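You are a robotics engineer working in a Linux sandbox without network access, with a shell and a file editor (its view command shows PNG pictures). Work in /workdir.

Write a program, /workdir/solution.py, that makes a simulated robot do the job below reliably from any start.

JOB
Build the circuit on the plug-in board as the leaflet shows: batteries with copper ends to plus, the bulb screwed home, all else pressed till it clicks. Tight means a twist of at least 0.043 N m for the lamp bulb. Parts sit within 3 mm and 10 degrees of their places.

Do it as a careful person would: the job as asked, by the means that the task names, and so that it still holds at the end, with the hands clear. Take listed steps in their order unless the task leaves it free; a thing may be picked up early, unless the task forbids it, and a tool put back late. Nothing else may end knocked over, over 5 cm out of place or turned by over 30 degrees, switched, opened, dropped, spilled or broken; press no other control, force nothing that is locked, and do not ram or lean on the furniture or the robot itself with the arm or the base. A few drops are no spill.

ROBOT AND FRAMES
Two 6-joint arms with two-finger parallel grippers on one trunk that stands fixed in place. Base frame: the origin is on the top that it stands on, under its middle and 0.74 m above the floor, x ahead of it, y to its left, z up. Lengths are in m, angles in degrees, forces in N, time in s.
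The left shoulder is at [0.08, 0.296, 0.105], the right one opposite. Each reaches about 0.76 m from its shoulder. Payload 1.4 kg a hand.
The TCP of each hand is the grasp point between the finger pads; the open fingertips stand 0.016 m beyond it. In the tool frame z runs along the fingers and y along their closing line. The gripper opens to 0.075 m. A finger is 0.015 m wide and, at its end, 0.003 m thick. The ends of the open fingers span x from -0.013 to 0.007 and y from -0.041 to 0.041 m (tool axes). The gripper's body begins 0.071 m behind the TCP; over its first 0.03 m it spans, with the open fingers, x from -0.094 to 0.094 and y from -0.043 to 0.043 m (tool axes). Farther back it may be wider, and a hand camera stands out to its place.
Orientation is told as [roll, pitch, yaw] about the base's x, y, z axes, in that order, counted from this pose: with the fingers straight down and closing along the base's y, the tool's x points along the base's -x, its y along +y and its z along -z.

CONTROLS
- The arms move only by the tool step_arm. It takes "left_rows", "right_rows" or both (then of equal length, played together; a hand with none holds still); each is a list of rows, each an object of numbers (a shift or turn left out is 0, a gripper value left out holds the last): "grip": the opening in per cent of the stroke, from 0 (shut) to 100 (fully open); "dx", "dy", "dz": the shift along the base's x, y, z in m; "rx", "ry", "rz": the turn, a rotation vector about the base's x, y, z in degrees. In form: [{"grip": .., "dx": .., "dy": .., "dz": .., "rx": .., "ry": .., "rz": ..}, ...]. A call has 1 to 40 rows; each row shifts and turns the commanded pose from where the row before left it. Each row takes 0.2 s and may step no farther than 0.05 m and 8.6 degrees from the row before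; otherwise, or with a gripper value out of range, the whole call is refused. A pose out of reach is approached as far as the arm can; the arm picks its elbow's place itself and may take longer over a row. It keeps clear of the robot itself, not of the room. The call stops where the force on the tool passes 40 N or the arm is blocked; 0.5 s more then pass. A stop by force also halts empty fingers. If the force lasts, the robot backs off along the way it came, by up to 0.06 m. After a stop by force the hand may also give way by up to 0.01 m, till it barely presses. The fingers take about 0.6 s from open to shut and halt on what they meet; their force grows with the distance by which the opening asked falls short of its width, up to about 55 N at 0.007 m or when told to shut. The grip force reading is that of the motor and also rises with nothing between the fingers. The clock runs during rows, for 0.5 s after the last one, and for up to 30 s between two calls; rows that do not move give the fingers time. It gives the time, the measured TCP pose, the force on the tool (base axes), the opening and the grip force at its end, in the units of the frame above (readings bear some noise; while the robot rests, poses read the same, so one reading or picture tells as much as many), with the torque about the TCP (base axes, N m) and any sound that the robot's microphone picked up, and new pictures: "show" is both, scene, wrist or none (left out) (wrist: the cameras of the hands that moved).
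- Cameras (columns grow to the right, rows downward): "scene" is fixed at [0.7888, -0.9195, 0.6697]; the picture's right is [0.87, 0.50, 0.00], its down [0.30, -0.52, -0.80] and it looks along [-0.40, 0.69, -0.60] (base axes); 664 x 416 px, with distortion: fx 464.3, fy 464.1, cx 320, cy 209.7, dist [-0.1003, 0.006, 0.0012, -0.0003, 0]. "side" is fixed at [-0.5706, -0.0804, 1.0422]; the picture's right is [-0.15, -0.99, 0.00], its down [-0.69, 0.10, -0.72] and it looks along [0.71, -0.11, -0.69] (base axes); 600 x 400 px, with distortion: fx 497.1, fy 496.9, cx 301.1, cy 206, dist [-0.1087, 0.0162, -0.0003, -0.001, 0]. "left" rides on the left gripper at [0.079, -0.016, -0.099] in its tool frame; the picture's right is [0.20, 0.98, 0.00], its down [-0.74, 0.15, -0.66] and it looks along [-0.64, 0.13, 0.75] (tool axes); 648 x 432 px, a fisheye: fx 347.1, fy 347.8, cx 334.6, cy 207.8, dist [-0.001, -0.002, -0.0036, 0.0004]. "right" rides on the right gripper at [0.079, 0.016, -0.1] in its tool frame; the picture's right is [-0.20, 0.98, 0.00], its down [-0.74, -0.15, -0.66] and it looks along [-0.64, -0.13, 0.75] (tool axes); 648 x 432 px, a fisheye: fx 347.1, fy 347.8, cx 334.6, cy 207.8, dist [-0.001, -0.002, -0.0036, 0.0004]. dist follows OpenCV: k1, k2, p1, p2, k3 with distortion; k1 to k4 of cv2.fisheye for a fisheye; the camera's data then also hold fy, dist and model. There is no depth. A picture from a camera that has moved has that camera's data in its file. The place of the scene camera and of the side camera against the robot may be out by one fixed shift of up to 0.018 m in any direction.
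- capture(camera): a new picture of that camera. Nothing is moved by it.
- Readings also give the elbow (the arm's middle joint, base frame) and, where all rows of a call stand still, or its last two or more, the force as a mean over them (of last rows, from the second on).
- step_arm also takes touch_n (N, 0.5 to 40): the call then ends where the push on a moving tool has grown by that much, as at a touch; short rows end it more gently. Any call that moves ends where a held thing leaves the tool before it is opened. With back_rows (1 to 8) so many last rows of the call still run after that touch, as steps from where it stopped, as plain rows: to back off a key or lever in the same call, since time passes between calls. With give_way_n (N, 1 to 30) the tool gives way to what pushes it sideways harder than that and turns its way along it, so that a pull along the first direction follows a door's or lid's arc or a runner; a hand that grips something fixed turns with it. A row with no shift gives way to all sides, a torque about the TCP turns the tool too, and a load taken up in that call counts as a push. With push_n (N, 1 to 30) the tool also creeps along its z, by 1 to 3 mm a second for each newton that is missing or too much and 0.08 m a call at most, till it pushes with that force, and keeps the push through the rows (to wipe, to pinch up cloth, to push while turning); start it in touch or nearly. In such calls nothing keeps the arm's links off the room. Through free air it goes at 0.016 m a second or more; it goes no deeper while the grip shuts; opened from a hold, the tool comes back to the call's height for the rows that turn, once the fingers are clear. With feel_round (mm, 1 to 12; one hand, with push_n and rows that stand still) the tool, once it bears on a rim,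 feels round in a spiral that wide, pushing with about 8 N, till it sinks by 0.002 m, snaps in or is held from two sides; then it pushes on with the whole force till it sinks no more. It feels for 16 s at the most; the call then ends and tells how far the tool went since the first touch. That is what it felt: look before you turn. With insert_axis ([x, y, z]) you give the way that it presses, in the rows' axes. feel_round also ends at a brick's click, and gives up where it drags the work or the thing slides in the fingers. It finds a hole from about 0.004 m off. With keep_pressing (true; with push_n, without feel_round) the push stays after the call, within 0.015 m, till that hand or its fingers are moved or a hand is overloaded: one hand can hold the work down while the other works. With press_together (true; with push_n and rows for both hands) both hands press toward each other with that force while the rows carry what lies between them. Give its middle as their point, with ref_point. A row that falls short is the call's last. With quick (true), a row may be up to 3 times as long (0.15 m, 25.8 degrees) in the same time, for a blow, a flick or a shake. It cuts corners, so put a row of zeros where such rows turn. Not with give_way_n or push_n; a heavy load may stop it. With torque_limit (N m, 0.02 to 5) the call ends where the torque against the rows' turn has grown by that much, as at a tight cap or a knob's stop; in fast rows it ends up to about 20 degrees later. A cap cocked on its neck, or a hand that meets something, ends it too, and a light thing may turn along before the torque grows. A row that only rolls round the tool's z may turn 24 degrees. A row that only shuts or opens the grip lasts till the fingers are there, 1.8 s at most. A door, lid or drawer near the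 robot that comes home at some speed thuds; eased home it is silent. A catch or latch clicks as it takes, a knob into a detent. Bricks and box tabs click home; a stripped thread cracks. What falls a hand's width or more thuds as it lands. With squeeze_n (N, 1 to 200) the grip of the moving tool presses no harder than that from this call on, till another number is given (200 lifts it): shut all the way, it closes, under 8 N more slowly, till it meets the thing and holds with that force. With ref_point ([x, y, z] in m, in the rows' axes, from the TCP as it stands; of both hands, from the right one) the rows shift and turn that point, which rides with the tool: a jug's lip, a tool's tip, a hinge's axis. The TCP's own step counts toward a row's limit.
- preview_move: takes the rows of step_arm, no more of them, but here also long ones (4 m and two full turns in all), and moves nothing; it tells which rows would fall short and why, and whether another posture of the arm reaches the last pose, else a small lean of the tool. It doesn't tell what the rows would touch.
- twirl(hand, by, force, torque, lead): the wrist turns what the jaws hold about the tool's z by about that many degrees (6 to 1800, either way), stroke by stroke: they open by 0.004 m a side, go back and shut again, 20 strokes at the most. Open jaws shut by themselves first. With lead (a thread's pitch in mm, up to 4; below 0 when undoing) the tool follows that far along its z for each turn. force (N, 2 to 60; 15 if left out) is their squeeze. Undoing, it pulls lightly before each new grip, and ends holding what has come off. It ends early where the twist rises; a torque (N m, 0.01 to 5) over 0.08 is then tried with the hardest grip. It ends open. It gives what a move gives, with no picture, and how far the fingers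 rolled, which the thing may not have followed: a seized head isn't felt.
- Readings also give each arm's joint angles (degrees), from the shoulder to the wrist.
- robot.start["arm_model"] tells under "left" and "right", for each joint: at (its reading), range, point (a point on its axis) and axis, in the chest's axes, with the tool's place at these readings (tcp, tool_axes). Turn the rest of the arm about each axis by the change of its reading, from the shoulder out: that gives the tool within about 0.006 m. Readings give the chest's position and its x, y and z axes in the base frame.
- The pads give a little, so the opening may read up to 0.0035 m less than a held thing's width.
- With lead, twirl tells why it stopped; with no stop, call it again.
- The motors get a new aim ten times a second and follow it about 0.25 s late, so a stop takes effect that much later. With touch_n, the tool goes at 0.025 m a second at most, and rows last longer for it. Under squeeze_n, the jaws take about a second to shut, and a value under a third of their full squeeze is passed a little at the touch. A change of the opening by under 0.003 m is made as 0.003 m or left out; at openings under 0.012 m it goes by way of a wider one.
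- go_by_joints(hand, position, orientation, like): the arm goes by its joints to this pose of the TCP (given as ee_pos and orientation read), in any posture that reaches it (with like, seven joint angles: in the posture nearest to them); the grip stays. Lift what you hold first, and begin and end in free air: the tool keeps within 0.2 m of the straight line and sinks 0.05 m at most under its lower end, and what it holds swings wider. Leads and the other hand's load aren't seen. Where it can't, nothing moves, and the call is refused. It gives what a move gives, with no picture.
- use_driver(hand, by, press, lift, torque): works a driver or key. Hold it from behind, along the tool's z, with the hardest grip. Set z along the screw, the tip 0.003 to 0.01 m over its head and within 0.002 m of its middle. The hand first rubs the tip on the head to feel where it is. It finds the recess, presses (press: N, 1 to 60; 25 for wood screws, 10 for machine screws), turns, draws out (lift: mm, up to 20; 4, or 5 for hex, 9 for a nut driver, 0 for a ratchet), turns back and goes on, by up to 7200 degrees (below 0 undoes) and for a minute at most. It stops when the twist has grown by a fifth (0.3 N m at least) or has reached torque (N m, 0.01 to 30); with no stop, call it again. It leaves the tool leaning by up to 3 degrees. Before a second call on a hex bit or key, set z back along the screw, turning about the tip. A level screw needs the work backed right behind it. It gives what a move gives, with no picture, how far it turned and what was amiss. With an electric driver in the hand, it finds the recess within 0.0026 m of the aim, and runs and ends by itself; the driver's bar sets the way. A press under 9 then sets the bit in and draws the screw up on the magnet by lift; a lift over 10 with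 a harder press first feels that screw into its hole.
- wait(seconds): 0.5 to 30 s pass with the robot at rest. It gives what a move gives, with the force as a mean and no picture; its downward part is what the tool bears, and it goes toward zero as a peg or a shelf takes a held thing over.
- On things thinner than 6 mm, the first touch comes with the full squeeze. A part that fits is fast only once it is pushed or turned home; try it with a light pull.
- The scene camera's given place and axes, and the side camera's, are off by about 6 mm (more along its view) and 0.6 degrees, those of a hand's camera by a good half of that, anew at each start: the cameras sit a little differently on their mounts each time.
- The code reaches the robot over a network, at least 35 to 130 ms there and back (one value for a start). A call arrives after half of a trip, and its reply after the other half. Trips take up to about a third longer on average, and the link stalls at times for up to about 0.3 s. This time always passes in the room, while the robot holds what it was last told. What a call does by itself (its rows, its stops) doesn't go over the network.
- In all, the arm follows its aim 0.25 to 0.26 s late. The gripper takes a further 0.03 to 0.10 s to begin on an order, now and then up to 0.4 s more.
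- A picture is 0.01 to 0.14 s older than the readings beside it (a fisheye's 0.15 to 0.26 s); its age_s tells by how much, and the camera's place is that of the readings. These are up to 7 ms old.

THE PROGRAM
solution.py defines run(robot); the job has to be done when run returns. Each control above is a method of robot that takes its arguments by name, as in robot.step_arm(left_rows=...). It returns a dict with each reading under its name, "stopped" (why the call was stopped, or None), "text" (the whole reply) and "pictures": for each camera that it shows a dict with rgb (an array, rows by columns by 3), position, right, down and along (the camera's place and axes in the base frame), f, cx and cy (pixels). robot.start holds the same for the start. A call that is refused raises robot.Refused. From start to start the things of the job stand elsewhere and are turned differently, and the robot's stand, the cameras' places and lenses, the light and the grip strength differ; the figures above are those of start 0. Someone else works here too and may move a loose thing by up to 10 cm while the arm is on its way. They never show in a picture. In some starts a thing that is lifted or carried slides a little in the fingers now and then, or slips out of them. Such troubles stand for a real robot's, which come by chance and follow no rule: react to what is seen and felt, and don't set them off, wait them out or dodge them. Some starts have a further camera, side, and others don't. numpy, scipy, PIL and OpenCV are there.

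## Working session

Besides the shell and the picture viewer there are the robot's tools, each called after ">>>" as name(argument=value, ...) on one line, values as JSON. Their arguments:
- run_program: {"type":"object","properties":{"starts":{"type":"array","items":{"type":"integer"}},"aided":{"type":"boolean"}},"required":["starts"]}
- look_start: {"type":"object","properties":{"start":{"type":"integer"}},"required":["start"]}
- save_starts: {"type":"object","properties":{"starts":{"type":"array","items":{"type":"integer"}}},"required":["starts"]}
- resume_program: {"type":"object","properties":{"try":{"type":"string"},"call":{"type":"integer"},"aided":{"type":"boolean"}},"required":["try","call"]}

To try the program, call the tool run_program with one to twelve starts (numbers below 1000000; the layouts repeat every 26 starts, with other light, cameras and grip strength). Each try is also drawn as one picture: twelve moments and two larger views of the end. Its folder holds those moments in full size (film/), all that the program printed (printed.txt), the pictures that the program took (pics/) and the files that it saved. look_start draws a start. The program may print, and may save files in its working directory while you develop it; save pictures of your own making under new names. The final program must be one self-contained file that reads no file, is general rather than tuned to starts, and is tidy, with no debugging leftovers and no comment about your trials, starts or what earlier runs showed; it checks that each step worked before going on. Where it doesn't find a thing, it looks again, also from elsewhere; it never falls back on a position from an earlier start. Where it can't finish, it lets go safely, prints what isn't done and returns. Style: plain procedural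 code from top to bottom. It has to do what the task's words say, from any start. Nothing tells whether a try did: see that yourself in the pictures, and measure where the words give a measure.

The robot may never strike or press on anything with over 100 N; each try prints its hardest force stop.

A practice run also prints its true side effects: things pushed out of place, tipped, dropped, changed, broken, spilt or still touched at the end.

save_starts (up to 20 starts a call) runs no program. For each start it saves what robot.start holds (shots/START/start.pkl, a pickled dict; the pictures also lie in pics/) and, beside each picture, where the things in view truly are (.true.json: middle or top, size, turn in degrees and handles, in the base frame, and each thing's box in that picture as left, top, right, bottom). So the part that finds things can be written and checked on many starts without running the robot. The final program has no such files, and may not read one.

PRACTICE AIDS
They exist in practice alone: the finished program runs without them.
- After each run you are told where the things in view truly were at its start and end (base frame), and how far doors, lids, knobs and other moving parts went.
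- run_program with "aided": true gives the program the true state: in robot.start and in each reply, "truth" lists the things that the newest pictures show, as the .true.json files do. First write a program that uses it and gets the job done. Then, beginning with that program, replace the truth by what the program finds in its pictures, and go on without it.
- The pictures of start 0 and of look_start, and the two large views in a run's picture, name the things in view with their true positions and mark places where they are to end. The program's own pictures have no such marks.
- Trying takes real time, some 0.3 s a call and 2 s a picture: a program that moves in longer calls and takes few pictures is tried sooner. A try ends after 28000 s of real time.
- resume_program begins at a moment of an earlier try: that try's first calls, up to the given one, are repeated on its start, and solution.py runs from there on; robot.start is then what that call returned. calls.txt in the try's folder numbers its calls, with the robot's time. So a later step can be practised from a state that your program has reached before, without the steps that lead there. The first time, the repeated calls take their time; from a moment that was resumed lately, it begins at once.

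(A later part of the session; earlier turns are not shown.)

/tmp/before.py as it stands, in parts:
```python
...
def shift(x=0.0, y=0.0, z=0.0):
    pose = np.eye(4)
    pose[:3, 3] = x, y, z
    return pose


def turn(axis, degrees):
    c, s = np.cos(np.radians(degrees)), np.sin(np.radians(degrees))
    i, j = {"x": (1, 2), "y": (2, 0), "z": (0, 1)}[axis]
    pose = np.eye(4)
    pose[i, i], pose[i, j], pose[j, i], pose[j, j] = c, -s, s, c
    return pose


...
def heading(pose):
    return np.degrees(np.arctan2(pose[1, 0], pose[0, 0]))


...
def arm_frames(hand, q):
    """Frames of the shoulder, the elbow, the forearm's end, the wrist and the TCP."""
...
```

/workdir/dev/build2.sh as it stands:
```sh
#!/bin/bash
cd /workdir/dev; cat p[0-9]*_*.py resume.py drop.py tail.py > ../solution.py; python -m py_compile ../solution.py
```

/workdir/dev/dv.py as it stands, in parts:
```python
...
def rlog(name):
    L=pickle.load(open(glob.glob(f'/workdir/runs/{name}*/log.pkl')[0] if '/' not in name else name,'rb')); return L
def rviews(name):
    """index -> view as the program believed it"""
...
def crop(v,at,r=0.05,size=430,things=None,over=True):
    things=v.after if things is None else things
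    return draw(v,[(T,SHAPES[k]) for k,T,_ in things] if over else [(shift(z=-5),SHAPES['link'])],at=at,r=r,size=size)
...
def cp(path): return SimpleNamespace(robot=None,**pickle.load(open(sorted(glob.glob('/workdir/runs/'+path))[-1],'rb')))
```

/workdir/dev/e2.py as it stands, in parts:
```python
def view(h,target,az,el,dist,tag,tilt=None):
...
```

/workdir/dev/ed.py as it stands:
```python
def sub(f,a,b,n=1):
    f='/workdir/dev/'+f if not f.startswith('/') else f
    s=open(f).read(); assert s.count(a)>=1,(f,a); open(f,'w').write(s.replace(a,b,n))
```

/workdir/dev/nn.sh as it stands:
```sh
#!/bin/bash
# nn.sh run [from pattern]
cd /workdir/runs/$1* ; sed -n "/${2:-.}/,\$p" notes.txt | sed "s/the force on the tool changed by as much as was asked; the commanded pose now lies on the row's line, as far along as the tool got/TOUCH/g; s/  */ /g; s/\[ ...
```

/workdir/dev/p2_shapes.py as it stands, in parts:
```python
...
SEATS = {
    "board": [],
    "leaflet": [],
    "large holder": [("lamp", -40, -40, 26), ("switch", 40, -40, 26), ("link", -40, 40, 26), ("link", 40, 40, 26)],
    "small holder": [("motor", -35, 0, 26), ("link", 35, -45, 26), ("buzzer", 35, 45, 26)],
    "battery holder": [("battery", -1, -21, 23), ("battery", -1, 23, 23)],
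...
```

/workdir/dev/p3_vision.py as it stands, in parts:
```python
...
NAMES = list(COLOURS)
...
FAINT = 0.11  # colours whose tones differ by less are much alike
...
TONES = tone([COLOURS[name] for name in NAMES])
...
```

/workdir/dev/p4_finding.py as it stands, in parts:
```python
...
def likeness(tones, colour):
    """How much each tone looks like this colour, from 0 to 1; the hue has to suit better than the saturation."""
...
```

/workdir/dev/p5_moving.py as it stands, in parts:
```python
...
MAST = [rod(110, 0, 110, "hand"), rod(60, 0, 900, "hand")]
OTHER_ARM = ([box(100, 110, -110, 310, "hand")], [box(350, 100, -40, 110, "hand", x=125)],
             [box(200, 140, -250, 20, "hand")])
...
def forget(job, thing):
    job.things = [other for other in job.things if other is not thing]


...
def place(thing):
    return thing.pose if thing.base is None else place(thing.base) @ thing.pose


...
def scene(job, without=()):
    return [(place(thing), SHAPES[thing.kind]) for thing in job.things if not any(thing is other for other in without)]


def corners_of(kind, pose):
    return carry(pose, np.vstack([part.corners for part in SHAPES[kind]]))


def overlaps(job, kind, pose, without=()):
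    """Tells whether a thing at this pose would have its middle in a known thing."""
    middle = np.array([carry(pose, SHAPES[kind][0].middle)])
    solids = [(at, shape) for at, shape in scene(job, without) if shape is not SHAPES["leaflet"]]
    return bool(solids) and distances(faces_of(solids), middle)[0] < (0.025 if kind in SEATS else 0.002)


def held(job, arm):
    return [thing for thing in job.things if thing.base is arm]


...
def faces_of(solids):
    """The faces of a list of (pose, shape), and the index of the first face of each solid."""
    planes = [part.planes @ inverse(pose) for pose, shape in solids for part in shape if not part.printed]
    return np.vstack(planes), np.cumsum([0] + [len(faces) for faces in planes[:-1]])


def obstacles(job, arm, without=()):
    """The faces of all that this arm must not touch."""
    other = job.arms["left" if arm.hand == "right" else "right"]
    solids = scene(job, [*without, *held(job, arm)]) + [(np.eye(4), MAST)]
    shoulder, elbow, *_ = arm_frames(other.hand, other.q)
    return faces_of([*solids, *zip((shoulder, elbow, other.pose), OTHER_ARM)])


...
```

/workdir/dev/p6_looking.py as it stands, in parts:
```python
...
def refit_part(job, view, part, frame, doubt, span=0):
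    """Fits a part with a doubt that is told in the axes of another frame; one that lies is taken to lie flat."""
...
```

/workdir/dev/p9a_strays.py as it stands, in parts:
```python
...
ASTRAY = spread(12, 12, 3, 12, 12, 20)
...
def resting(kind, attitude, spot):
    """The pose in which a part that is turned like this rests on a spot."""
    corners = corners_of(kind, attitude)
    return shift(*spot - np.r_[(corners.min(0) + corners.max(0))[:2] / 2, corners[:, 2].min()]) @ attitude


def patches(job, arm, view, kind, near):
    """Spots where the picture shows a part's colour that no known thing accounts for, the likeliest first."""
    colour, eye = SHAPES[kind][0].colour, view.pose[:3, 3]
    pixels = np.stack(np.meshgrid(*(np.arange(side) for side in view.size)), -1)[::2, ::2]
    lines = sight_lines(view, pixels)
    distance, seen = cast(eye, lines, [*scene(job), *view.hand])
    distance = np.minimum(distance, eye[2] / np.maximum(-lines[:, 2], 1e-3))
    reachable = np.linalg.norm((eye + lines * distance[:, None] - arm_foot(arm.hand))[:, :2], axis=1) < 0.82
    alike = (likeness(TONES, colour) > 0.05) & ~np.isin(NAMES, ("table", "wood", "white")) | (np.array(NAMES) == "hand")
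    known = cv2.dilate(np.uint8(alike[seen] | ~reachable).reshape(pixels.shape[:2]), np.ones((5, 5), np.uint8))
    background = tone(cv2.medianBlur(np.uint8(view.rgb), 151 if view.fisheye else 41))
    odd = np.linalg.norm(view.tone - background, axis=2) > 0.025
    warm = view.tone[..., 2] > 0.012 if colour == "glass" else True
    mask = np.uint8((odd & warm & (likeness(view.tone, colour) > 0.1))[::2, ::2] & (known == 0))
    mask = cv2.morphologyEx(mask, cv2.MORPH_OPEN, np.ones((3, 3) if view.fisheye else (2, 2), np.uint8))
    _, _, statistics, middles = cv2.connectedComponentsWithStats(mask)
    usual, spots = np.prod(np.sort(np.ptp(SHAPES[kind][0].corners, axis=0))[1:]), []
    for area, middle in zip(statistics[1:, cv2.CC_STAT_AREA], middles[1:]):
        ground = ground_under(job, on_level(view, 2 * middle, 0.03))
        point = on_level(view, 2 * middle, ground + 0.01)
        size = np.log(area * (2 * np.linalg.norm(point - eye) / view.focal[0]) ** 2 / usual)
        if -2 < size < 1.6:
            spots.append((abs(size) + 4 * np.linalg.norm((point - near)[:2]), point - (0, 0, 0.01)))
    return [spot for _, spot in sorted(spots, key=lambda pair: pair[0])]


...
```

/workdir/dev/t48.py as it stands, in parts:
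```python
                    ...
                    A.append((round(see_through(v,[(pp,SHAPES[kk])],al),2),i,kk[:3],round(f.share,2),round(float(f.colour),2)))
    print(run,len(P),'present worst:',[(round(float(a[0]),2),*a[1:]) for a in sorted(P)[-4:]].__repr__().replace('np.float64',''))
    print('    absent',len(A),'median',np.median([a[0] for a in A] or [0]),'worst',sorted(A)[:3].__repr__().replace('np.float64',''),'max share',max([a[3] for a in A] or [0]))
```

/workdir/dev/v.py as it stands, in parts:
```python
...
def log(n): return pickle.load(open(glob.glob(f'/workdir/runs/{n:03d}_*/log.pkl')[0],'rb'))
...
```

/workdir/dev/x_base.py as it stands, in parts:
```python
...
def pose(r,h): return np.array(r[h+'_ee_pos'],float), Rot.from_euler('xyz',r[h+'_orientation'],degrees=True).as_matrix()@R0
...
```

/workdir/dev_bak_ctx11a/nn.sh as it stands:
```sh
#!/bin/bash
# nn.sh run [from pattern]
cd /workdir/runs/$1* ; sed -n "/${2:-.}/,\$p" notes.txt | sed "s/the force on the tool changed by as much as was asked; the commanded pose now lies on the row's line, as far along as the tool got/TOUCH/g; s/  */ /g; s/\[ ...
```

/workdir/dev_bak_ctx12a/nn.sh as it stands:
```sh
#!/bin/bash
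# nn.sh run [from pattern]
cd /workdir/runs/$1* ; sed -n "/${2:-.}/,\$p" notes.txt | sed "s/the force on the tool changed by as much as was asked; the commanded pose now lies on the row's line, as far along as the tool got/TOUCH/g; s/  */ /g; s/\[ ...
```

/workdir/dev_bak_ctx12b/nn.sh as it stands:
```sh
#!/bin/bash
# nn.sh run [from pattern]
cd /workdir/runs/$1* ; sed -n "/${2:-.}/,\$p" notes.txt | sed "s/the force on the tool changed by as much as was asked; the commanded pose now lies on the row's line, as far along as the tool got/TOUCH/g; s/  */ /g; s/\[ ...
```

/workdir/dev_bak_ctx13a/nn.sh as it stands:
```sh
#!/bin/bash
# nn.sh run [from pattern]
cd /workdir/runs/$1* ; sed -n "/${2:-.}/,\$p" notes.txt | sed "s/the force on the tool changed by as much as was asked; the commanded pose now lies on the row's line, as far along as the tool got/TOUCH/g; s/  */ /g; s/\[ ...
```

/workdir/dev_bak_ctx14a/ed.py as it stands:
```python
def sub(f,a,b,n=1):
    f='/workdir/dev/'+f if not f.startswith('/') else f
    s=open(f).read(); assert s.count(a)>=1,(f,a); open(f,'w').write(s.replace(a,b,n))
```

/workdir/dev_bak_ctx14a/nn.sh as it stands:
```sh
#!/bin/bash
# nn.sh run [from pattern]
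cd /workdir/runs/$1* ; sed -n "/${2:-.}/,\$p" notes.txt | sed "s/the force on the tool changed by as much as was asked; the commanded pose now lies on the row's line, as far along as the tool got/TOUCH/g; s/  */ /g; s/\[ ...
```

```bash
cd /workdir/dev; ./nn.sh 047 . 150 | grep -v "stops so far" | grep -v "refit_part\|follow\|learn" | head -130
```

```text
0 t239 checkpoint step2
9 t251 take switch gap 21.0 miss [0.83 0. 1.72 0. -0.09 0. ]
11 t254 DROP mid [545.13 -430.75 116.03]
13 t256 insert Trouble: the switch slipped out
13 t256 advance Trouble: the switch slipped out
15 t258 patches switch wrist 4 [544. -424. 29.] [600. -460. 0.] [804. -118. 0.] [1092. 8. 0.]
17 t259 patches switch wrist 4 [553. -432. 29.] [793. -259. 0.] [765. -294. 0.] [1216. 93. 0.]
19 t267 identify switch True [547.68 -430.05 29.61] tilt 0.87 large holder
22 t269 detect large holder wrist [549.4 -377.33 2.38] -46.64 share 0.58 614 col 0.76
24 t272 detect large holder wrist None
26 t276 take switch gap 21.3 miss [0.99 0. 2.07 0. 0.38 0. ]
34 t285 move insert z 44.51 sl 14.89 n 2 F [0.8 -0.2 1.1] T [0.02 0.03 0.01]
34 t285 insert switch slant 14.89 [-0.71 -0.14 4.35 0.28 -0.07 -0. ] F [0.8 -0.2 1.1]
38 t289 advance False
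45 t296 take switch gap 21.3 miss [-1.05 0. 0.94 0. 0.37 0. ]
46 t297 move press_home z 40.35 sl 0.26 n 1 F [1.3 0.4 14.2] T [-0.13 0.03 0.01]
47 t297 ! play<move<w<press_home {'heard': 'snap'}
47 t298 move press_home z 38.21 sl 0.48 n 1 F [-0.5 0. 20.3] T [-0.25 -0.02 -0.03]
48 t299 press_home switch True [-0.19 -0.86 0.09] turn [-0.27 0.1 0.21] F [-1.6 -0.4 0.1]
51 t302 advance True
51 t302 install switch DONE
51 t302 checkpoint step3
59 t310 take lamp gap 21.0 miss [0.32 0. 1.43 0. 0.02 0. ]
61 t314 DROP hover [415.9 -235.34 76.69]
63 t317 insert Trouble: the lamp slipped out
63 t317 advance Trouble: the lamp slipped out
65 t320 patches lamp wrist 7 [425. -235. 23.] [474. -382. 27.] [530. -350. 28.] [623. -503. 0.]
67 t321 patches lamp wrist 5 [424. -236. 23.] [490. -344. 27.] [619. -498. 0.] [662. -467. 0.]
69 t329 identify lamp True [419.25 -235.67 23.87] tilt 0.7 board
76 t336 take lamp gap 21.3 miss [-0.59 0. 0.24 0. 0.52 0. ]
77 t336 ! play<move<w<press_home {'heard': 'snap'}
77 t337 move press_home z 41.11 sl 0.58 n 1 F [2.4 1.3 15.1] T [-0.08 0.39 0.07]
78 t338 press_home lamp True [-0.77 -0.57 1.3 ] turn [-0.14 -0.17 0.1 ] F [-3.2 0.3 -0.1]
81 t341 advance True
81 t341 install lamp DONE
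81 t341 checkpoint step4
90 t354 take link gap 21.0 miss [0.96 -0. 1.22 0. 0.24 0. ]
92 t359 DROP mid [216.87 -122.94 106.47]
94 t362 insert Trouble: the link slipped out
94 t362 advance Trouble: the link slipped out
96 t364 patches link wrist 11 [238. -132. 0.] [-11. 57. 0.] [-14. 128. 0.] [29. -4. 0.]
98 t365 detect board wrist [373.57 -207.42 -0.52] -60.38 share 0.62 1194 col 0.66
98 t365 patches link wrist 2 [235. -134. 0.] [47. -7. 0.]
98 t365 identify link False [142.88 -129.79 25.86] tilt 0.06 small holder
100 t376 patches link wrist 14 [-96. 66. 0.] [-29. 119. 0.] [-126. 228. 0.] [-56. 91. 0.]
100 t376 identify link False [142.88 -129.79 25.86] tilt 0.06 small holder
102 t383 patches link wrist 8 [-222. 29. 0.] [-209. 91. 0.] [-96. 75. 0.] [102. 347. 0.]
102 t383 identify link False [142.88 -129.79 25.86] tilt 0.06 small holder
104 t390 patches link wrist 11 [-37. 88. 0.] [-6. 211. 0.] [243. -146. 0.] [454. 62. 0.]
104 t390 identify link False [142.88 -129.79 25.86] tilt 0.06 small holder
107 t397 patches link fixed 33 [230. -138. 0.] [405. -242. 21.] [45. -217. 0.] [-30. -355. 0.]
109 t401 patches link wrist 21 [421. -206. 22.] [399. -245. 21.] [412. -173. 22.] [384. -119. 22.]
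109 t401 identify link False [142.88 -129.79 25.86] tilt 0.06 small holder
109 t401 identify link False [142.88 -129.79 25.86] tilt 0.06 small holder
109 t401 identify link False [142.88 -129.79 25.86] tilt 0.06 small holder
109 t401 patches link fixed 52 [242. -151. 21.] [664. -189. 0.] [483. -43. 26.] [654. -182. 61.]
111 t408 detect board wrist [372.99 -206.3 -0.48] -60.19 share 0.61 1077 col 0.92
111 t408 patches link wrist 2 [234. -135. 0.] [44. 5. 0.]
111 t408 identify link False [142.88 -129.79 25.86] tilt 0.06 small holder
113 t418 patches link wrist 24 [683. -195. 0.] [755. -48. 0.] [517. -93. 58.] [704. -19. 0.]
113 t418 identify link False [142.88 -129.79 25.86] tilt 0.06 small holder
115 t422 patches link wrist 21 [477. -45. 31.] [554. -157. 84.] [624. 164. -0.] [440. -225. 22.]
115 t422 identify link False [142.88 -129.79 25.86] tilt 0.06 small holder
117 t428 patches link wrist 17 [770. -26. 0.] [603. -163. 63.] [681. -207. 0.] [666. 93. 0.]
117 t428 identify link False [142.88 -129.79 25.86] tilt 0.06 small holder
119 t434 patches link wrist 11 [240. -140. 0.] [39. 18. 0.] [86. 212. 0.] [402. -207. 22.]
121 t437 patches link wrist 9 [-6. 193. 0.] [243. -144. 0.] [436. 24. 0.] [437. -51. 41.]
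121 t437 identify link False [142.88 -129.79 25.86] tilt 0.06 small holder
123 t444 patches link wrist 3 [-116. 54. 0.] [-46. 60. 0.] [464. 324. 0.]
127 t450 identify link False [-94.91 38.47 9.63] tilt 90.0 None
129 t454 patches link wrist 9 [475. -70. 48.] [415. -168. 22.] [537. 253. 0.] [558. 54. 0.]
129 t454 identify link False [142.88 -129.79 25.86] tilt 0.06 small holder
131 t462 patches link wrist 13 [236. -131. 0.] [-18. 130. 0.] [687. -189. 0.] [464. -44. 32.]
133 t466 patches link wrist 30 [680. -199. 0.] [755. -49. 0.] [590. -176. 91.] [648. 75. 0.]
133 t466 identify link False [142.88 -129.79 25.86] tilt 0.06 small holder
135 t470 patches link wrist 18 [490. -44. 13.] [555. -157. 83.] [622. 163. 0.] [685. -196. 0.]
135 t470 identify link False [142.88 -129.79 25.86] tilt 0.06 small holder
137 t478 patches link wrist 10 [236. -133. 0.] [487. -91. 51.] [483. -39. 17.] [512. -61. 0.]
139 t480 patches link wrist 27 [493. -52. 7.] [667. -192. 0.] [553. 100. 0.] [437. -222. 22.]
141 t487 identify link True [503.83 -43.13 27.54] tilt 137.84 None
150 t527 take Trouble: the link has been missed
150 t527 advance Trouble: the link has been missed
152 t529 patches link wrist 26 [464. -55. 61.] [606. -30. 0.] [789. 54. 0.] [442. -226. 22.]
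154 t530 patches link wrist 20 [463. -51. 60.] [599. -160. 60.] [795. 77. 0.] [626. -26. 0.]
154 t530 identify link False [142.88 -129.79 25.86] tilt 0.06 small holder
156 t536 patches link wrist 32 [599. -32. 0.] [755. 25. 0.] [588. 169. 0.] [760. -62. 0.]
156 t536 identify link False [142.88 -129.79 25.86] tilt 0.06 small holder
156 t536 identify link False [142.88 -129.79 25.86] tilt 0.06 small holder
158 t539 patches link wrist 13 [478. -100. 70.] [426. -212. 22.] [446. -76. 71.] [417. -169. 22.]
158 t539 identify link False [142.88 -129.79 25.86] tilt 0.06 small holder
161 t547 patches link fixed 34 [649. -174. 21.] [623. -150. 80.] [231. -140. 0.] [493. -48. 63.]
163 t551 patches link wrist 27 [650. -173. 11.] [685. 107. 0.] [704. -111. 0.] [750. -17. 0.]
163 t551 identify link False [142.88 -129.79 25.86] tilt 0.06 small holder
165 t555 patches link wrist 28 [720. -110. 0.] [663. -184. 7.] [592. 5. 0.] [781. -145. 0.]
165 t555 identify link False [142.88 -129.79 25.86] tilt 0.06 small holder
167 t560 patches link wrist 4 [235. -132. 0.] [46. -10. 0.] [249. -181. 0.] [380. -115. 22.]
167 t560 identify link False [142.88 -129.79 25.86] tilt 0.06 small holder
169 t567 patches link wrist 24 [459. -51. 77.] [607. -37. 0.] [767. 46. 0.] [616. 197. 0.]
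169 t567 identify link False [142.88 -129.79 25.86] tilt 0.06 small holder
169 t567 patches link fixed 60 [653. -185. 86.] [501. -61. 70.] [670. -191. 24.] [243. -150. 21.]
171 t572 patches link wrist 33 [736. -86. 0.] [742. 39. 0.] [824. -157. 0.] [680. -196. 11.]
171 t572 identify link False [142.88 -129.79 25.86] tilt 0.06 small holder
173 t575 patches link wrist 20 [480. -50. 49.] [616. 188. -0.] [614. -30. 0.] [760. 55. -0.]
173 t575 identify link False [142.88 -129.79 25.86] tilt 0.06 small holder
175 t580 patches link wrist 23 [712. -109. 0.] [574. -13. 0.] [661. -182. 9.] [801. 64. 0.]
175 t580 identify link False [142.88 -129.79 25.86] tilt 0.06 small holder
177 t584 detect board wrist [373.18 -205.7 -0.1 ] -60.09 share 0.63 1223 col 0.57
177 t584 patches link wrist 3 [234. -134. 0.] [48. -1. -0.] [382. -114. 22.]
177 t584 identify link False [142.88 -129.79 25.86] tilt 0.06 small holder
179 t593 patches link wrist 10 [584. 224. 0.] [603. -159. 62.] [441. -226. 22.] [414. 370. 0.]
181 t596 patches link wrist 37 [725. 141. 0.] [753. -48. 0.] [589. -117. 84.] [830. -18. 0.]
181 t596 identify link False [142.88 -129.79 25.86] tilt 0.06 small holder
183 t599 patches link wrist 20 [597. 5. 0.] [747. -103. 0.] [674. -188. 5.] [812. -140. 0.]
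183 t599 identify link False [142.88 -129.79 25.86] tilt 0.06 small holder
185 t604 patches link wrist 0
185 t604 identify link False [142.88 -129.79 25.86] tilt 0.06 small holder
187 t608 patches link wrist 16 [470. -59. 57.] [437. -225. 22.] [791. -46. 0.] [535. 262. 0.]
189 t610 patches link wrist 28 [823. -90. 0.] [827. -180. 0.] [663. -185. 16.] [840. -26. 0.]
189 t610 identify link False [142.88 -129.79 25.86] tilt 0.06 small holder
191 t614 patches link wrist 34 [530. 132. 0.] [632. 69. 0.] [775. 123. -0.] [446. -7. 84.]
191 t614 identify link False [142.88 -129.79 25.86] tilt 0.06 small holder
193 t618 patches link wrist 25 [456. -24. 81.] [614. 102. 0.] [745. -20. 0.] [614. -144. 58.]
195 t619 patches link wrist 19 [473. -43. 48.] [605. -154. 61.] [837. -108. 0.] [639. 122. 0.]
195 t619 identify link False [142.88 -129.79 25.86] tilt 0.06 small holder
197 t625 patches link wrist 25 [624. 144. 0.] [614. -40. 0.] [756. 52. 0.] [775. -14. 0.]
197 t625 identify link False [142.88 -129.79 25.86] tilt 0.06 small holder
199 t628 patches link wrist 22 [605. -10. 0.] [563. 112. 0.] [570. 47. 0.] [604. 247. 0.]
199 t628 identify link False [142.88 -129.79 25.86] tilt 0.06 small holder
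201 t630 patches link wrist 30 [659. -180. 13.] [591. -3. 0.] [748. -116. 0.] [554. 39. 0.]
201 t630 identify link False [142.88 -129.79 25.86] tilt 0.06 small holder
```

```bash
cd /workdir/dev; cat > t102.py <<'E'
from dv import *
L=rlog('047'); L=L[:142]; 
import os
os.makedirs('/workdir/runs/047s',exist_ok=True); pickle.dump(L,open('/workdir/runs/047s/log.pkl','wb')); os.system('cp /workdir/runs/047_start468/start.pkl /workdir/runs/047s/')
E
python t102.py; cat > t103.py <<'E'
from dv import *
V=rviews('047s')
ims=[crop(V[k],np.array([.235,-.134,.01]),r=.07,size=400,over=False) for k in (96,98,111,131)]+[crop(V[k],np.array([.503,-.043,.03]),r=.07,size=400) for k in (139,141)]
cv2.imwrite('/workdir/v/a.jpg',np.vstack([np.hstack(ims[:3]),np.hstack(ims[3:])]),[1,85])
E
python t103.py; cat p3_vision.py | sed -n 1,215p
```

```text
# ---------------------------------------------------------------- seeing

NAMES = list(COLOURS)
SHINY = ("steel", "brass", "gold")
TOLERANCE, HELD_TOLERANCE = 1.2, 2.2  # pixels within which an edge counts as found; more for what is in the fingers
SHADING = 0.4  # weight of brightness against hue
FAINT = 0.11  # colours whose tones differ by less are much alike


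def tone(rgb):
    """Colour in coordinates whose differences don't depend on the light's strength or cast."""
    mix = np.array([[SHADING / 3] * 3, [0.5, -0.5, 0], [0.25, 0.25, -0.5]], np.float32)
    return np.log(np.asarray(rgb, np.float32) + 15) @ mix.T


TONES = tone([COLOURS[name] for name in NAMES])


def given_pose(picture):
    u, _, v = np.linalg.svd(np.c_[picture["right"], picture["down"], picture["along"]])
    pose = shift(*picture["position"])
    pose[:3, :3] = u @ v
    return pose


def white_balance(rgb):
    """The gains that take the colour cast out of a picture whose brightest things are white."""
    pixels = cv2.blur(rgb, (5, 5)).reshape(-1, 3)
    pixels = pixels[pixels.max(1) < 248]
    gains = COLOURS["white"] / np.median(pixels[pixels.min(1) >= np.quantile(pixels.min(1), 0.97)], axis=0)
    return gains / gains.min()


def make_view(picture, pose, hand=(), gains=None, holding=False):
    """A picture with its camera's pose and lens, and the solids of the hand that carries the camera."""
    gains = white_balance(picture["rgb"]) if gains is None else gains
    rgb = np.float32(np.minimum(picture["rgb"] * gains, 255) / gains.mean())
    return SimpleNamespace(rgb=rgb, tone=tone(cv2.GaussianBlur(rgb, (0, 0), 0.7)), gains=gains,
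                           pose=pose, hand=list(hand), holding=holding,
                           focal=np.array([picture["f"], picture["fy"]]), size=np.array(rgb.shape[1::-1]),
                           centre=np.array([picture["cx"], picture["cy"]]), dist=np.array(picture["dist"], float),
                           fisheye=picture["model"] == "fisheye")


def project(view, points):
    """Pixels of points of the base frame; far outside the picture for points that the lens can't see."""
    x, y, z = np.moveaxis(carry(inverse(view.pose), points), -1, 0)
    k, r = view.dist, np.hypot(x, y) + 1e-9
    angle = np.arctan2(r, z)
    if view.fisheye:
        a = angle ** 2
        scale = angle * (1 + a * (k[0] + a * (k[1] + a * (k[2] + a * k[3])))) / r
        u, v = x * scale, y * scale
    else:
        x, y = x / np.maximum(z, 1e-3), y / np.maximum(z, 1e-3)
        a = x * x + y * y
        scale = 1 + a * (k[0] + a * (k[1] + a * k[4]))
        u = x * scale + 2 * k[2] * x * y + k[3] * (a + 2 * x * x)
        v = y * scale + 2 * k[3] * x * y + k[2] * (a + 2 * y * y)
    return np.where((angle < (1.35 if view.fisheye else 0.95))[..., None],
                    np.stack([u, v], -1) * view.focal + view.centre, -1e4)


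def sight_lines(view, pixels):
    lens = np.array([[view.focal[0], 0, view.centre[0]], [0, view.focal[1], view.centre[1]], [0, 0, 1]])
    undistort = cv2.fisheye.undistortPoints if view.fisheye else cv2.undistortPoints
    flat = undistort(np.array(pixels, float).reshape(-1, 1, 2), lens, view.dist)[:, 0]
    lines = np.c_[flat, np.ones(len(flat))]
    return lines / np.linalg.norm(lines, axis=1)[:, None] @ view.pose[:3, :3].T


def on_level(view, pixel, height):
    line = sight_lines(view, pixel)[0]
    return view.pose[:3, 3] + line * (height - view.pose[2, 3]) / min(line[2], -1e-3)


def in_picture(view, pixels, border=0):
    return ((pixels >= border) & (pixels <= view.size - 1 - border)).all(-1)


def sample(image, pixels):
    grid = np.ascontiguousarray(pixels.reshape(len(pixels), -1, 2), np.float32)
    values = cv2.remap(image, grid, None, cv2.INTER_LINEAR, borderMode=cv2.BORDER_REPLICATE)
    return values.reshape(pixels.shape[:-1] + image.shape[2:])


def cast(origin, lines, scene):
    """Distance and colour of the first solid that each line meets; the table where it meets none."""
    distance, colour = np.full(len(lines), 9.0), np.zeros(len(lines), int)
    for pose, shape in scene:
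        start, way = carry(inverse(pose), origin), lines @ pose[:3, :3]
        for part in shape:
            to_middle = part.middle - start
            near = np.flatnonzero(to_middle @ to_middle - (way @ to_middle) ** 2 < part.radius ** 2)
            if len(near):
                slope = way[near] @ part.planes[:, :3].T + 1e-12
                cut = -(part.planes[:, :3] @ start + part.planes[:, 3]) / slope
                enter, leave = np.where(slope < 0, cut, -9).max(1), np.where(slope > 0, cut, 9).min(1)
                hit = (enter < leave) & (enter > 0) & (enter < distance[near])
                distance[near[hit]], colour[near[hit]] = enter[hit], NAMES.index(part.colour)
    return distance, colour


def outline(view, group, others=(), spacing=3.0):
    """Points on the visible borders between the colours of a group of (pose, shape), among other such things."""
    eye = view.pose[:3, 3]
    points, ways, outward, colours, mirrored = [], [], [], [], []
    for pose, shape in group:
        local_eye = carry(inverse(pose), eye)
        for part in shape:
            distance = np.linalg.norm(local_eye - part.middle)
            if part.printed and part.width * view.focal[0] < 1.8 * distance:
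                continue
            facing = np.einsum("esk,ek->es", part.sides, local_eye - part.ends[:, 0]) / distance
            rim = (facing[:, 0] > part.gloss) != (facing[:, 1] > part.gloss)
            first, along = part.ends[rim, 0], part.ends[rim, 1] - part.ends[rim, 0]
            length = np.linalg.norm(along, axis=1)
            steps = length * view.focal[0] / np.linalg.norm(local_eye - first - along / 2, axis=1) / spacing
            total = np.r_[0, np.cumsum(steps)]
            marks = np.arange(0.5, total[-1])
            edge = np.searchsorted(total, marks) - 1
            local = first[edge] + along[edge] * ((marks - total[edge]) / steps[edge])[:, None]
            points.append(carry(pose, local))
            ways.append(along[edge] / length[edge, None] @ pose[:3, :3].T)
            outward.append((local - part.corners.mean(0)) @ pose[:3, :3].T)
            colours.append(np.full(len(edge), NAMES.index(part.colour)))
            mirrored.append(facing[rim].min(1)[edge] > 0)
    points, ways, outward, colours, mirrored = (np.concatenate(a) for a in (points, ways, outward, colours, mirrored))
    pixels = project(view, points)
    normals = (project(view, points + 1e-4 * ways) - pixels)[:, ::-1] * (1, -1)
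    normals /= np.linalg.norm(normals, axis=1)[:, None] + 1e-12
    normals *= np.sign(((project(view, points + 0.01 * outward) - pixels) * normals).sum(1))[:, None]
    keep = in_picture(view, pixels, 3)
    points, pixels, normals, colours, mirrored = (a[keep] for a in (points, pixels, normals, colours, mirrored))
    behind, keep = colours, np.zeros(len(points), bool)
    if len(points):
        probes = pixels[:, None] + normals[:, None] * np.array([-0.4, 1.0, -4, 4, 9])[:, None]
        depth, seen = cast(eye, sight_lines(view, probes), [*group, *others, *view.hand])
        depth, seen = depth.reshape(-1, 5) - np.linalg.norm(points - eye, axis=1)[:, None], seen.reshape(-1, 5)
        behind = np.where(mirrored, seen[:, 4], seen[:, 1])
        keep = (seen[:, 0] == colours) & (depth[:, :2].min(1) > -0.006) & (seen[:, :4] != NAMES.index("hand")).all(1)
        keep &= np.linalg.norm(TONES[colours] - TONES[behind], axis=1) > (0.01 if view.fisheye else FAINT)
    step = TONES[colours] - TONES[behind]
    vague = (np.linalg.norm(step, axis=1) <= FAINT) | (colours == NAMES.index("glass")) & view.holding
    return SimpleNamespace(points=points[keep], pixels=pixels[keep], normals=normals[keep], step=step[keep],
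                           vague=vague[keep])


def agreement(border, inner, outer):
    """How well pairs of tones across each border point show the expected step, from 0 to about 1.

    Between colours that are much alike, and on glass between the fingers, shading decides, so any step will do.
    """
    size = np.linalg.norm(border.step, axis=1)[:, None]
    found = inner - outer
    whole = np.linalg.norm(found, axis=2)
    along = np.einsum("nkc,nc->nk", found, border.step / size)
    across = np.sqrt(np.maximum(whole ** 2 - along ** 2, 0))
    return np.where(border.vague[:, None], whole / 0.18, np.maximum(along - 0.5 * across, 0) / size)


def find_edges(view, border, reach):
    """Offset along each normal to the best edge within reach, and that edge's strength."""
    offsets = np.arange(-reach - 1.5, reach + 1.6, 0.5)
    line = border.pixels[:, None] + border.normals[:, None] * offsets[:, None]
    aside = border.normals[:, None, ::-1] * (1, -1)
    tones = sum(sample(view.tone, line + k * aside) for k in (-1, 0, 1)) / 3
    strength = agreement(border, tones[:, :-6], tones[:, 6:])
    best = (strength * np.exp(-0.3 * (offsets[3:-3] / reach) ** 2)).argmax(1)
    rows, offset = np.arange(len(best)), offsets[best + 3]
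    window = np.arange(-2, 2.1, 0.5)
    for _ in range(2):
        line = border.pixels[:, None] + border.normals[:, None] * (offset[:, None] + window)[..., None]
        rgb = sum(sample(view.rgb, line + k * aside) for k in (-1, 0, 1))
        way = rgb[:, :3].sum(1) - rgb[:, -3:].sum(1)
        slope = np.maximum(np.einsum("nkc,nc->nk", rgb[:, :-1] - rgb[:, 1:], way), 0) ** 2 + 1e-9
        offset = offset + slope @ (window[1:] - 0.25) / slope.sum(1)
    return offset, strength[rows, best]


def fit(view, pose, members, doubt, others=(), reaches=(8, 5, 3, 2), expected=None):
    """Fits a rigid group of (offset, shape) to the picture, from a pose with this doubt in its own axes.

    Gives the pose, the share of the outline that was found, the number of outline points and the information matrix.
    """
    expected = pose if expected is None else expected
    result = SimpleNamespace(pose=pose, share=0.0, count=0, information=np.zeros((6, 6)))
    for reach in reaches:
        border = outline(view, [(pose @ offset, shape) for offset, shape in members], others)
        if len(border.points) < 8:
            return result
        offset, strength = find_edges(view, border, reach)
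        goal = (border.pixels * border.normals).sum(1) + offset
        local = carry(inverse(pose), border.points)
        trust = np.clip((strength - 0.15) / 0.3, 0, 1)

        def misses(trial):
            return (project(view, carry(trial, local)) * border.normals).sum(1) - goal

        slopes = np.stack([misses(pose @ from_vector(1e-5 * axis)) - misses(pose) for axis in np.eye(6)], 1) / 1e-5
        for width in np.geomspace(reach, max(0.5, reach / 5), 5):
            miss = misses(pose)
            weight = trust / (1 + (miss / width) ** 2) ** 2 / max(1.0, reach / 3) ** 2
            information = slopes.T @ (slopes * weight[:, None])
            pull = slopes.T @ (weight * miss) + to_vector(inverse(expected) @ pose) / doubt ** 2
            pose = pose @ from_vector(-np.linalg.solve(information + np.diag(doubt ** -2.0), pull))
        found = (trust > 0.3) & (abs(misses(pose)) < (HELD_TOLERANCE if view.holding else TOLERANCE))
        result = SimpleNamespace(pose=pose, share=found.mean(), count=len(found), information=information)
    return result
```

View /workdir/v/a.jpg

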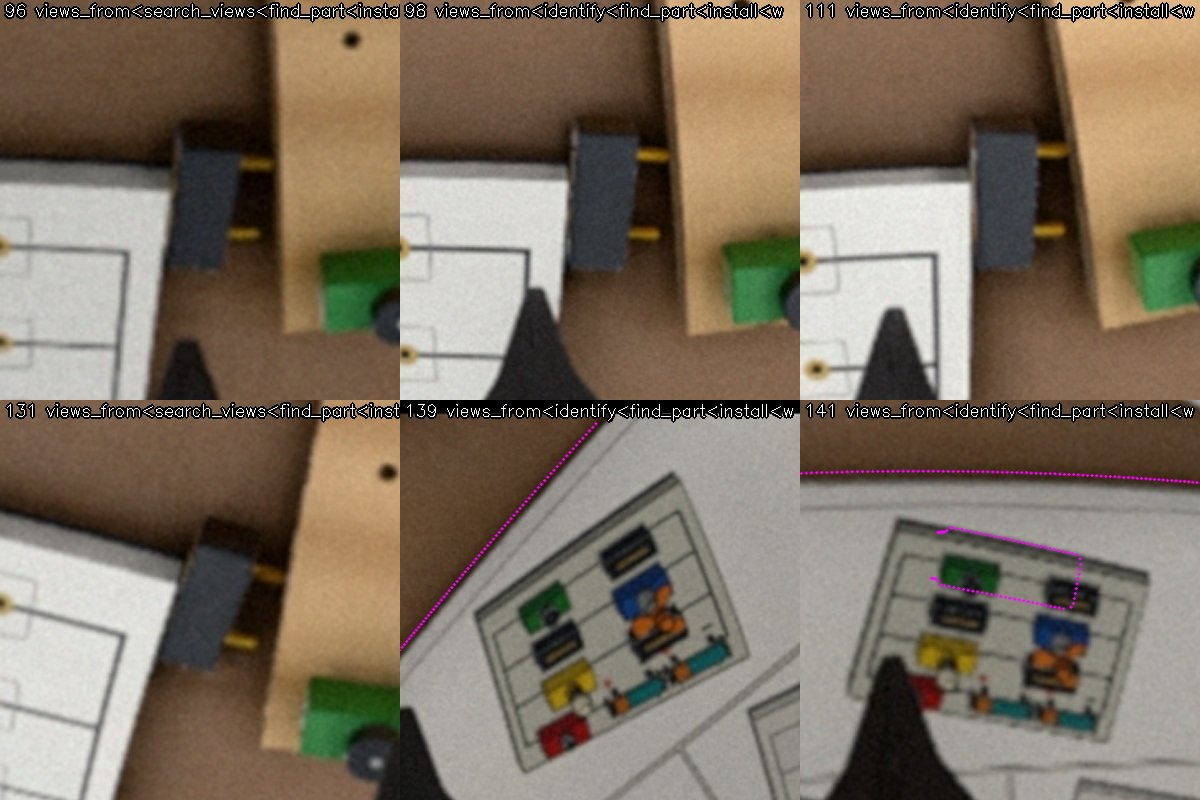

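```bash
cd /workdir/dev && sed -n 1,75p p4_finding.py; cat > t104.py <<'E'
from dv import *
V=rviews('047s')
job=cp('047_start468/cp_step4.pkl'); arm=job.arms['right']
part=[t for t in job.things if t.kind=='link' and t.base.kind=='small holder'][0]; forget(job,part)
for k in (96,98,111,131):
    v=V[k]
    for t in job.things:
        if t.kind in SEATS: t.pose=[T for kk,T,b in v.after if kk==t.kind][0]
    spot=patches(job,arm,v,'link',np.array([.235,-.134,0]))[0]; out=[]
    for yaw in range(0,360,30):
        part.pose,part.base=resting('link',turn('z',yaw)@turn('x',90),spot),None
        f=refit_part(job,v,part,shift(*corners_of(part.kind,place(part)).mean(0)),ASTRAY)
        out.append((round(f.share,2),f.count,round(f.colour,2),yaw,round(heading(f.pose)),np.round(f.pose[:3,3]*1e3),overlaps(job,'link',f.pose)))
    print(k,spot,sorted(out,key=lambda x:-x[0])[:3])
E
python t104.py | sed 's/np.float64//g; s/np.float32//g'
```

```text
# ---------------------------------------------------------------- finding things anywhere on the table

CELL = 0.005
TABLE = np.stack(np.meshgrid(np.arange(-0.2, 0.95, CELL), np.arange(-0.95, 0.95, CELL), indexing="ij"), -1)
ON_TABLE = spread(10, 10, 0.3, 0.2, 0.2, 6)


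def likeness(tones, colour):
    """How much each tone looks like this colour, from 0 to 1; the hue has to suit better than the saturation."""
    light, *chroma = TONES[NAMES.index(colour)]
    saturation = np.hypot(*chroma)
    a, b = chroma / saturation if saturation > 0.01 else (0, 1)
    tolerance = 0.07 if colour == "black" else 0.035
    misses = [(tones[..., 0] - light) / (0.08 if colour == "white" else 0.16),
              (tones[..., 1] * a + tones[..., 2] * b - saturation) / (tolerance + 0.3 * saturation),
              (tones[..., 1] * b - tones[..., 2] * a) / (tolerance + (0.35 if colour == "green" else 0.1) * saturation)]
    return np.exp(-0.5 * sum(miss ** 2 for miss in misses)).astype(np.float32)


def scattered(points, count):
    chosen, distance = [], np.linalg.norm(points - points.mean(0), axis=1)
    for _ in range(count):
        chosen.append(points[distance.argmax()])
        distance = np.minimum(distance, np.linalg.norm(points - chosen[-1], axis=1))
    return chosen


def probes(members):
    """Points of the top of a group, and of the table round it, by colour."""
    corners = np.vstack([carry(offset, part.corners) for offset, shape in members for part in shape])
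    axes = [np.arange(low - 0.016, high + 0.017, 0.002) for low, high in zip(corners.min(0), corners.max(0))]
    ground = np.stack(np.meshgrid(axes[0], axes[1], [0], indexing="ij"), -1)[:, :, 0]
    distance, seen = cast(np.array([0, 0, 5]), np.reshape(ground - (0, 0, 5), (-1, 3)) / 5, members)
    bare = (seen == 0).reshape(ground.shape[:2])
    heights = (5 - distance).reshape(bare.shape)[tuple(distance_transform_edt(bare, return_indices=True)[1])]
    points = (ground + np.where(bare & (heights < 0.04), 0, heights)[..., None] * (0, 0, 1)).reshape(-1, 3)
    by_colour = {}
    for index in np.unique(seen):
        inside = cv2.erode(np.uint8(seen == index).reshape(ground.shape[:2]), np.ones((4, 4), np.uint8)).ravel() > 0
        if inside.sum() > 3 and NAMES[index] not in SHINY:
            by_colour[NAMES[index]] = scattered(points[inside], 30)
    return by_colour


def candidates(view, members, count, near=None, within=0.15):
    """The poses on the table at which the picture's colours suit a group best."""
    margin, layers, terms = 64, {}, []
    coarse = np.stack(np.meshgrid(*(np.arange(1.5, side, 4) for side in view.size)), -1)
    hidden = cast(view.pose[:3, 3], sight_lines(view, coarse), view.hand)[1].reshape(coarse.shape[:2])
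    hidden = cv2.resize(np.uint8(hidden), tuple(view.size), interpolation=cv2.INTER_NEAREST) > 0
    for colour, points in probes(members).items():
        likely = 1 - likeness(view.tone, members[0][1][0].colour) if colour == "table" else likeness(view.tone, colour)
        likely[hidden] = 0.35
        for x, y, z in points:
            level = round(z / 0.008) * 0.008
            if (colour, level) not in layers:
                pixels = project(view, np.dstack([TABLE, np.full(TABLE.shape[:2], level)]))
                layer = np.where(in_picture(view, pixels), sample(likely, pixels), 0.35).astype(np.float32)
                layers[colour, level] = np.pad(layer, margin)
            terms.append((layers[colour, level], (x, y, 0)))
    rows, columns = TABLE.shape[:2]
    yaws = np.arange(0, 360, 10)
    score = np.zeros((len(yaws), rows, columns), np.float32)
    for k, yaw in enumerate(yaws):
        cells = np.round(carry(turn("z", yaw), [point for _, point in terms]) / CELL).astype(int) + margin
        for (layer, _), (i, j, _) in zip(terms, cells):
            score[k] += layer[i:i + rows, j:j + columns]
    if near is not None:
        score *= np.linalg.norm(TABLE - near[:2], axis=2) < within
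    poses = []
    for _ in range(count):
        k, i, j = np.unravel_index(score.argmax(), score.shape)
        poses.append(shift(*TABLE[i, j]) @ turn("z", yaws[k]))
96 [ 0.2381 -0.1319  0.    ] [((0.49), 87, (0.81), 30, 27, array([ 229., -128.,   11.]), np.False_), ((0.37), 75, (0.81), 210, -153, array([ 238., -145.,   11.]), np.False_), ((0.27), 78, (0.47), 270, -82, array([ 231., -130.,   10.]), np.False_)]
98 [ 0.2353 -0.134   0.    ] [((0.32), 118, (0.88), 60, 30, array([ 228., -129.,   11.]), np.False_), ((0.31), 115, (0.87), 30, 26, array([ 228., -130.,   11.]), np.False_), ((0.29), 112, (0.91), 240, -150, array([ 244., -142.,   11.]), np.False_)]
111 [ 0.234  -0.1346  0.    ] [((0.38), 109, (0.88), 30, 27, array([ 227., -128.,   11.]), np.False_), ((0.37), 93, (0.94), 240, -152, array([ 240., -142.,   11.]), np.False_), ((0.36), 109, (0.88), 0, 27, array([ 227., -128.,   11.]), np.False_)]
131 [ 0.2361 -0.1311  0.    ] [((0.39), 98, (0.8), 30, 27, array([ 226., -127.,   11.]), np.False_), ((0.22), 96, (0.84), 240, -150, array([ 239., -141.,   11.]), np.False_), ((0.22), 73, (0.49), 270, -88, array([ 229., -129.,   10.]), np.False_)]
```

```bash
cd /workdir/dev && sed -n 78,125p p4_finding.py && python - <<'E'
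from ed import sub
sub('p3_vision.py','''    points, ways, outward, colours, mirrored = [], [], [], [], []
''','''    points, ways, outward, colours, mirrored, dark = [], [], [], [], [], []
''')
sub('p3_vision.py','''            mirrored.append(facing[rim].min(1)[edge] > 0)
    points, ways, outward, colours, mirrored = (np.concatenate(a) for a in (points, ways, outward, colours, mirrored))
''','''            mirrored.append(facing[rim].min(1)[edge] > 0)
            dark.append(np.full(len(edge), part.gloss > 0 and part.colour == "black"))
    points, ways, outward, colours, mirrored, dark = map(np.concatenate,
                                                         (points, ways, outward, colours, mirrored, dark))
''')
sub('p3_vision.py','''    points, pixels, normals, colours, mirrored = (a[keep] for a in (points, pixels, normals, colours, mirrored))
''','''    points, pixels, normals, colours, mirrored, dark = (a[keep]
                                                        for a in (points, pixels, normals, colours, mirrored, dark))
''')
sub('p3_vision.py','''    vague = (np.linalg.norm(step, axis=1) <= FAINT) | (colours == NAMES.index("glass")) & view.holding
''','''    vague = (np.linalg.norm(step, axis=1) <= FAINT) | dark & (behind == NAMES.index("table")) & (not view.holding)
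    vague |= (colours == NAMES.index("glass")) & view.holding
''')
E
python t104.py | sed 's/np.float64//g; s/np.float32//g'
```

```text
def aligned(view, pose, members, others=(), span=30):
    """The pose, moved across the line of sight to where the outline suits the picture best."""
    border = outline(view, [(pose @ offset, shape) for offset, shape in members], others, spacing=4)
    if len(border.points) < 8:
        return pose
    steps = np.linspace(-span, span, 2 * min(span, 20) + 1)
    moves = np.stack(np.meshgrid(steps, steps), -1).reshape(-1, 2)
    pixels, across = border.pixels[:, None] + moves, 2.5 * border.normals[:, None]
    score = np.minimum(agreement(border, sample(view.tone, pixels - across), sample(view.tone, pixels + across)), 0.7)
    middle, eye = border.points.mean(0), view.pose[:3, 3]
    line = sight_lines(view, project(view, middle) + moves[score.mean(0).argmax()])[0]
    return shift(*(eye + line * np.linalg.norm(middle - eye) - middle)) @ pose


def covered(view, group, others):
    """For pixels where a group is to be seen: their tones, its colours there, and the colours of what it hides."""
    corners = project(view, np.vstack([carry(pose, part.corners) for pose, shape in group for part in shape]))
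    low, high = np.clip([corners.min(0), corners.max(0)], 0, view.size - 1)
    pixels = np.stack(np.meshgrid(*np.linspace(low, high, 50).T), -1).reshape(-1, 2)
    lines = sight_lines(view, pixels)
    distance, own = cast(view.pose[:3, 3], lines, group)
    depth, hidden = cast(view.pose[:3, 3], lines, [*others, *view.hand])
    shown = (distance < depth) & (high > low).all()
    return sample(view.tone, pixels)[shown], own[shown], hidden[shown]


def colour_match(view, pose, members, others=()):
    """The mean share, over a group's main colours, of pixels that show the colour expected there."""
    tones, own, _ = covered(view, [(pose @ offset, shape) for offset, shape in members], others)
    shares = [(likeness(tones[own == index], NAMES[index]) > 0.1).mean() for index in np.unique(own)
              if NAMES[index] not in SHINY and (own == index).sum() > 60]
    return np.mean(shares) if shares else 0.0


def see_through(view, group, others):
    """The share of a group's pixels that show the wood or the board behind it rather than the group."""
    tones, own, hidden = covered(view, group, others)
    fits = np.array([likeness(tones, name) for name in NAMES])
    telling = np.isin(np.array(NAMES)[hidden], ("wood", "white"))
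    telling &= np.linalg.norm(TONES[own] - TONES[hidden], axis=1) > FAINT
    bare = fits[hidden, np.arange(len(own))] > np.maximum(fits[own, np.arange(len(own))], 0.05)
    return bare[telling].mean() if telling.sum() > 150 else 0.0
96 [ 0.2381 -0.1319  0.    ] [((0.76), 88, (0.81), 30, 28, array([ 228., -128.,   12.]), np.False_), ((0.68), 77, (0.99), 210, -148, array([ 242., -141.,   12.]), np.False_), ((0.51), 79, (0.94), 240, -148, array([ 241., -142.,   11.]), np.False_)]
98 [ 0.2353 -0.134   0.    ] [((0.63), 102, (1.0), 210, -149, array([ 239., -145.,   17.]), np.False_), ((0.58), 138, (0.89), 0, 30, array([ 227., -128.,   13.]), np.False_), ((0.53), 130, (0.91), 30, 33, array([ 227., -129.,   13.]), np.False_)]
111 [ 0.234  -0.1346  0.    ] [((0.7), 93, (1.0), 240, -146, array([ 239., -142.,   13.]), np.False_), ((0.69), 94, (1.0), 210, -148, array([ 239., -142.,   14.]), np.False_), ((0.68), 110, (0.9), 0, 30, array([ 226., -127.,   12.]), np.False_)]
131 [ 0.2361 -0.1311  0.    ] [((0.62), 99, (0.81), 30, 29, array([ 226., -126.,   11.]), np.False_), ((0.62), 99, (0.81), 60, 29, array([ 226., -126.,   11.]), np.False_), ((0.59), 79, (0.82), 240, -151, array([ 235., -143.,   11.]), np.False_)]
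```

```bash
cd /workdir/dev && python - <<'E'
from ed import sub
sub('p5_moving.py','''def obstacles(job, arm, without=()):
    """The faces of all that this arm must not touch."""
    other = job.arms["left" if arm.hand == "right" else "right"]
    solids = scene(job, [*without, *held(job, arm)]) + [(np.eye(4), MAST)]
    shoulder, elbow, *_ = arm_frames(other.hand, other.q)
    return faces_of([*solids, *zip((shoulder, elbow, other.pose), OTHER_ARM)])
''','''def rest_of_robot(job, arm):
    other = job.arms["left" if arm.hand == "right" else "right"]
    shoulder, elbow, *_ = arm_frames(other.hand, other.q)
    return [(np.eye(4), MAST), *zip((shoulder, elbow, other.pose), OTHER_ARM)]


def obstacles(job, arm, without=()):
    """The faces of all that this arm must not touch."""
    return faces_of(scene(job, [*without, *held(job, arm)]) + rest_of_robot(job, arm))
''')
sub('p9a_strays.py','''[*scene(job), *view.hand])''','''[*scene(job), *rest_of_robot(job, arm), *view.hand])''')
sub('p9a_strays.py','''    alike = (likeness(TONES, colour) > 0.05) & ~np.isin(NAMES, ("table", "wood", "white")) | (np.array(NAMES) == "hand")
''','''    alike = (likeness(TONES, colour) > 0.05) & ~np.isin(NAMES, ("table", "wood", "white"))
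    alike |= np.isin(NAMES, ("hand", "paper"))
''')
E
sed -n '215,224p' ../runs/047_start468/calls.txt | cut -c1-200; echo "047_start468/cp_step4.pkl 4" > resume.txt; echo "{}" > drop.txt; ./build2.sh
```

```text
215 352.5 s step_arm
216 353.7 s step_arm
217 355.9 s step_arm
218 359.1 s step_arm
219 360.4 s step_arm
220 362.1 s step_arm
221 363.5 s step_arm
222 363.5 s capture
223 365.1 s step_arm
224 365.1 s capture
```

>>> resume_program(try="047_start468", call=220)

```text
start 468: the program ran to its end; ended at 498 s after 65 calls; force stops 0; side effects: none; picture: runs/048_start468/film.png
truly, at the start (base frame, m): circuit board middle [0.374, -0.196, 0.02], turned -59.0 degrees; battery middle [0.623, -0.493, 0.023], turned -63.0 degrees; battery middle [0.663, -0.473, 0.023], turned -63.0 degrees; switch block middle [0.552, -0.417, 0.035], turned -45.0 degrees; link block middle [0.142, -0.126, 0.03], turned -47.0 degrees; lamp block middle [0.495, -0.36, 0.036], turned -45.0 degrees; motor block middle [0.127, -0.044, 0.048], turned -47.0 degrees; link block middle [0.552, -0.304, 0.03], turned -45.0 degrees; link block middle [0.609, -0.36, 0.03], turned -45.0 degrees; buzzer block middle [0.208, -0.064, 0.035], turned -47.0 degrees; lamp bulb middle [0.212, 0.105, 0.03], turned -38.0 degrees; toy propeller middle [0.249, 0.145, 0.023], turned -38.0 degrees; bulb holder middle [0.234, 0.133, 0.011], turned -38.0 degrees; leaflet middle [0.618, -0.042, 0.133], turned -37.0 degrees; small block holder middle [0.151, -0.07, 0.013], turned -47.0 degrees
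truly, at the end (base frame, m): circuit board middle [0.374, -0.196, 0.02], turned -59.0 degrees; battery middle [0.426, -0.15, 0.034], turned -59.0 degrees; battery middle [0.394, -0.097, 0.033], turned -59.0 degrees; switch block middle [0.468, -0.219, 0.031], turned -59.0 degrees; link block middle [0.369, -0.143, 0.026], turned -59.0 degrees; lamp block middle [0.419, -0.225, 0.032], turned -58.0 degrees; motor block middle [0.127, -0.044, 0.048], turned -47.0 degrees; link block middle [0.552, -0.303, 0.03], turned -45.0 degrees; link block middle [0.609, -0.359, 0.03], turned -45.0 degrees; buzzer block middle [0.208, -0.064, 0.035], turned -47.0 degrees; lamp bulb middle [0.212, 0.105, 0.03], turned -38.0 degrees; toy propeller middle [0.249, 0.145, 0.023], turned -38.0 degrees
the link isn't where it was; trying again
calls 66 pics 18 real 214 cpu 52
```

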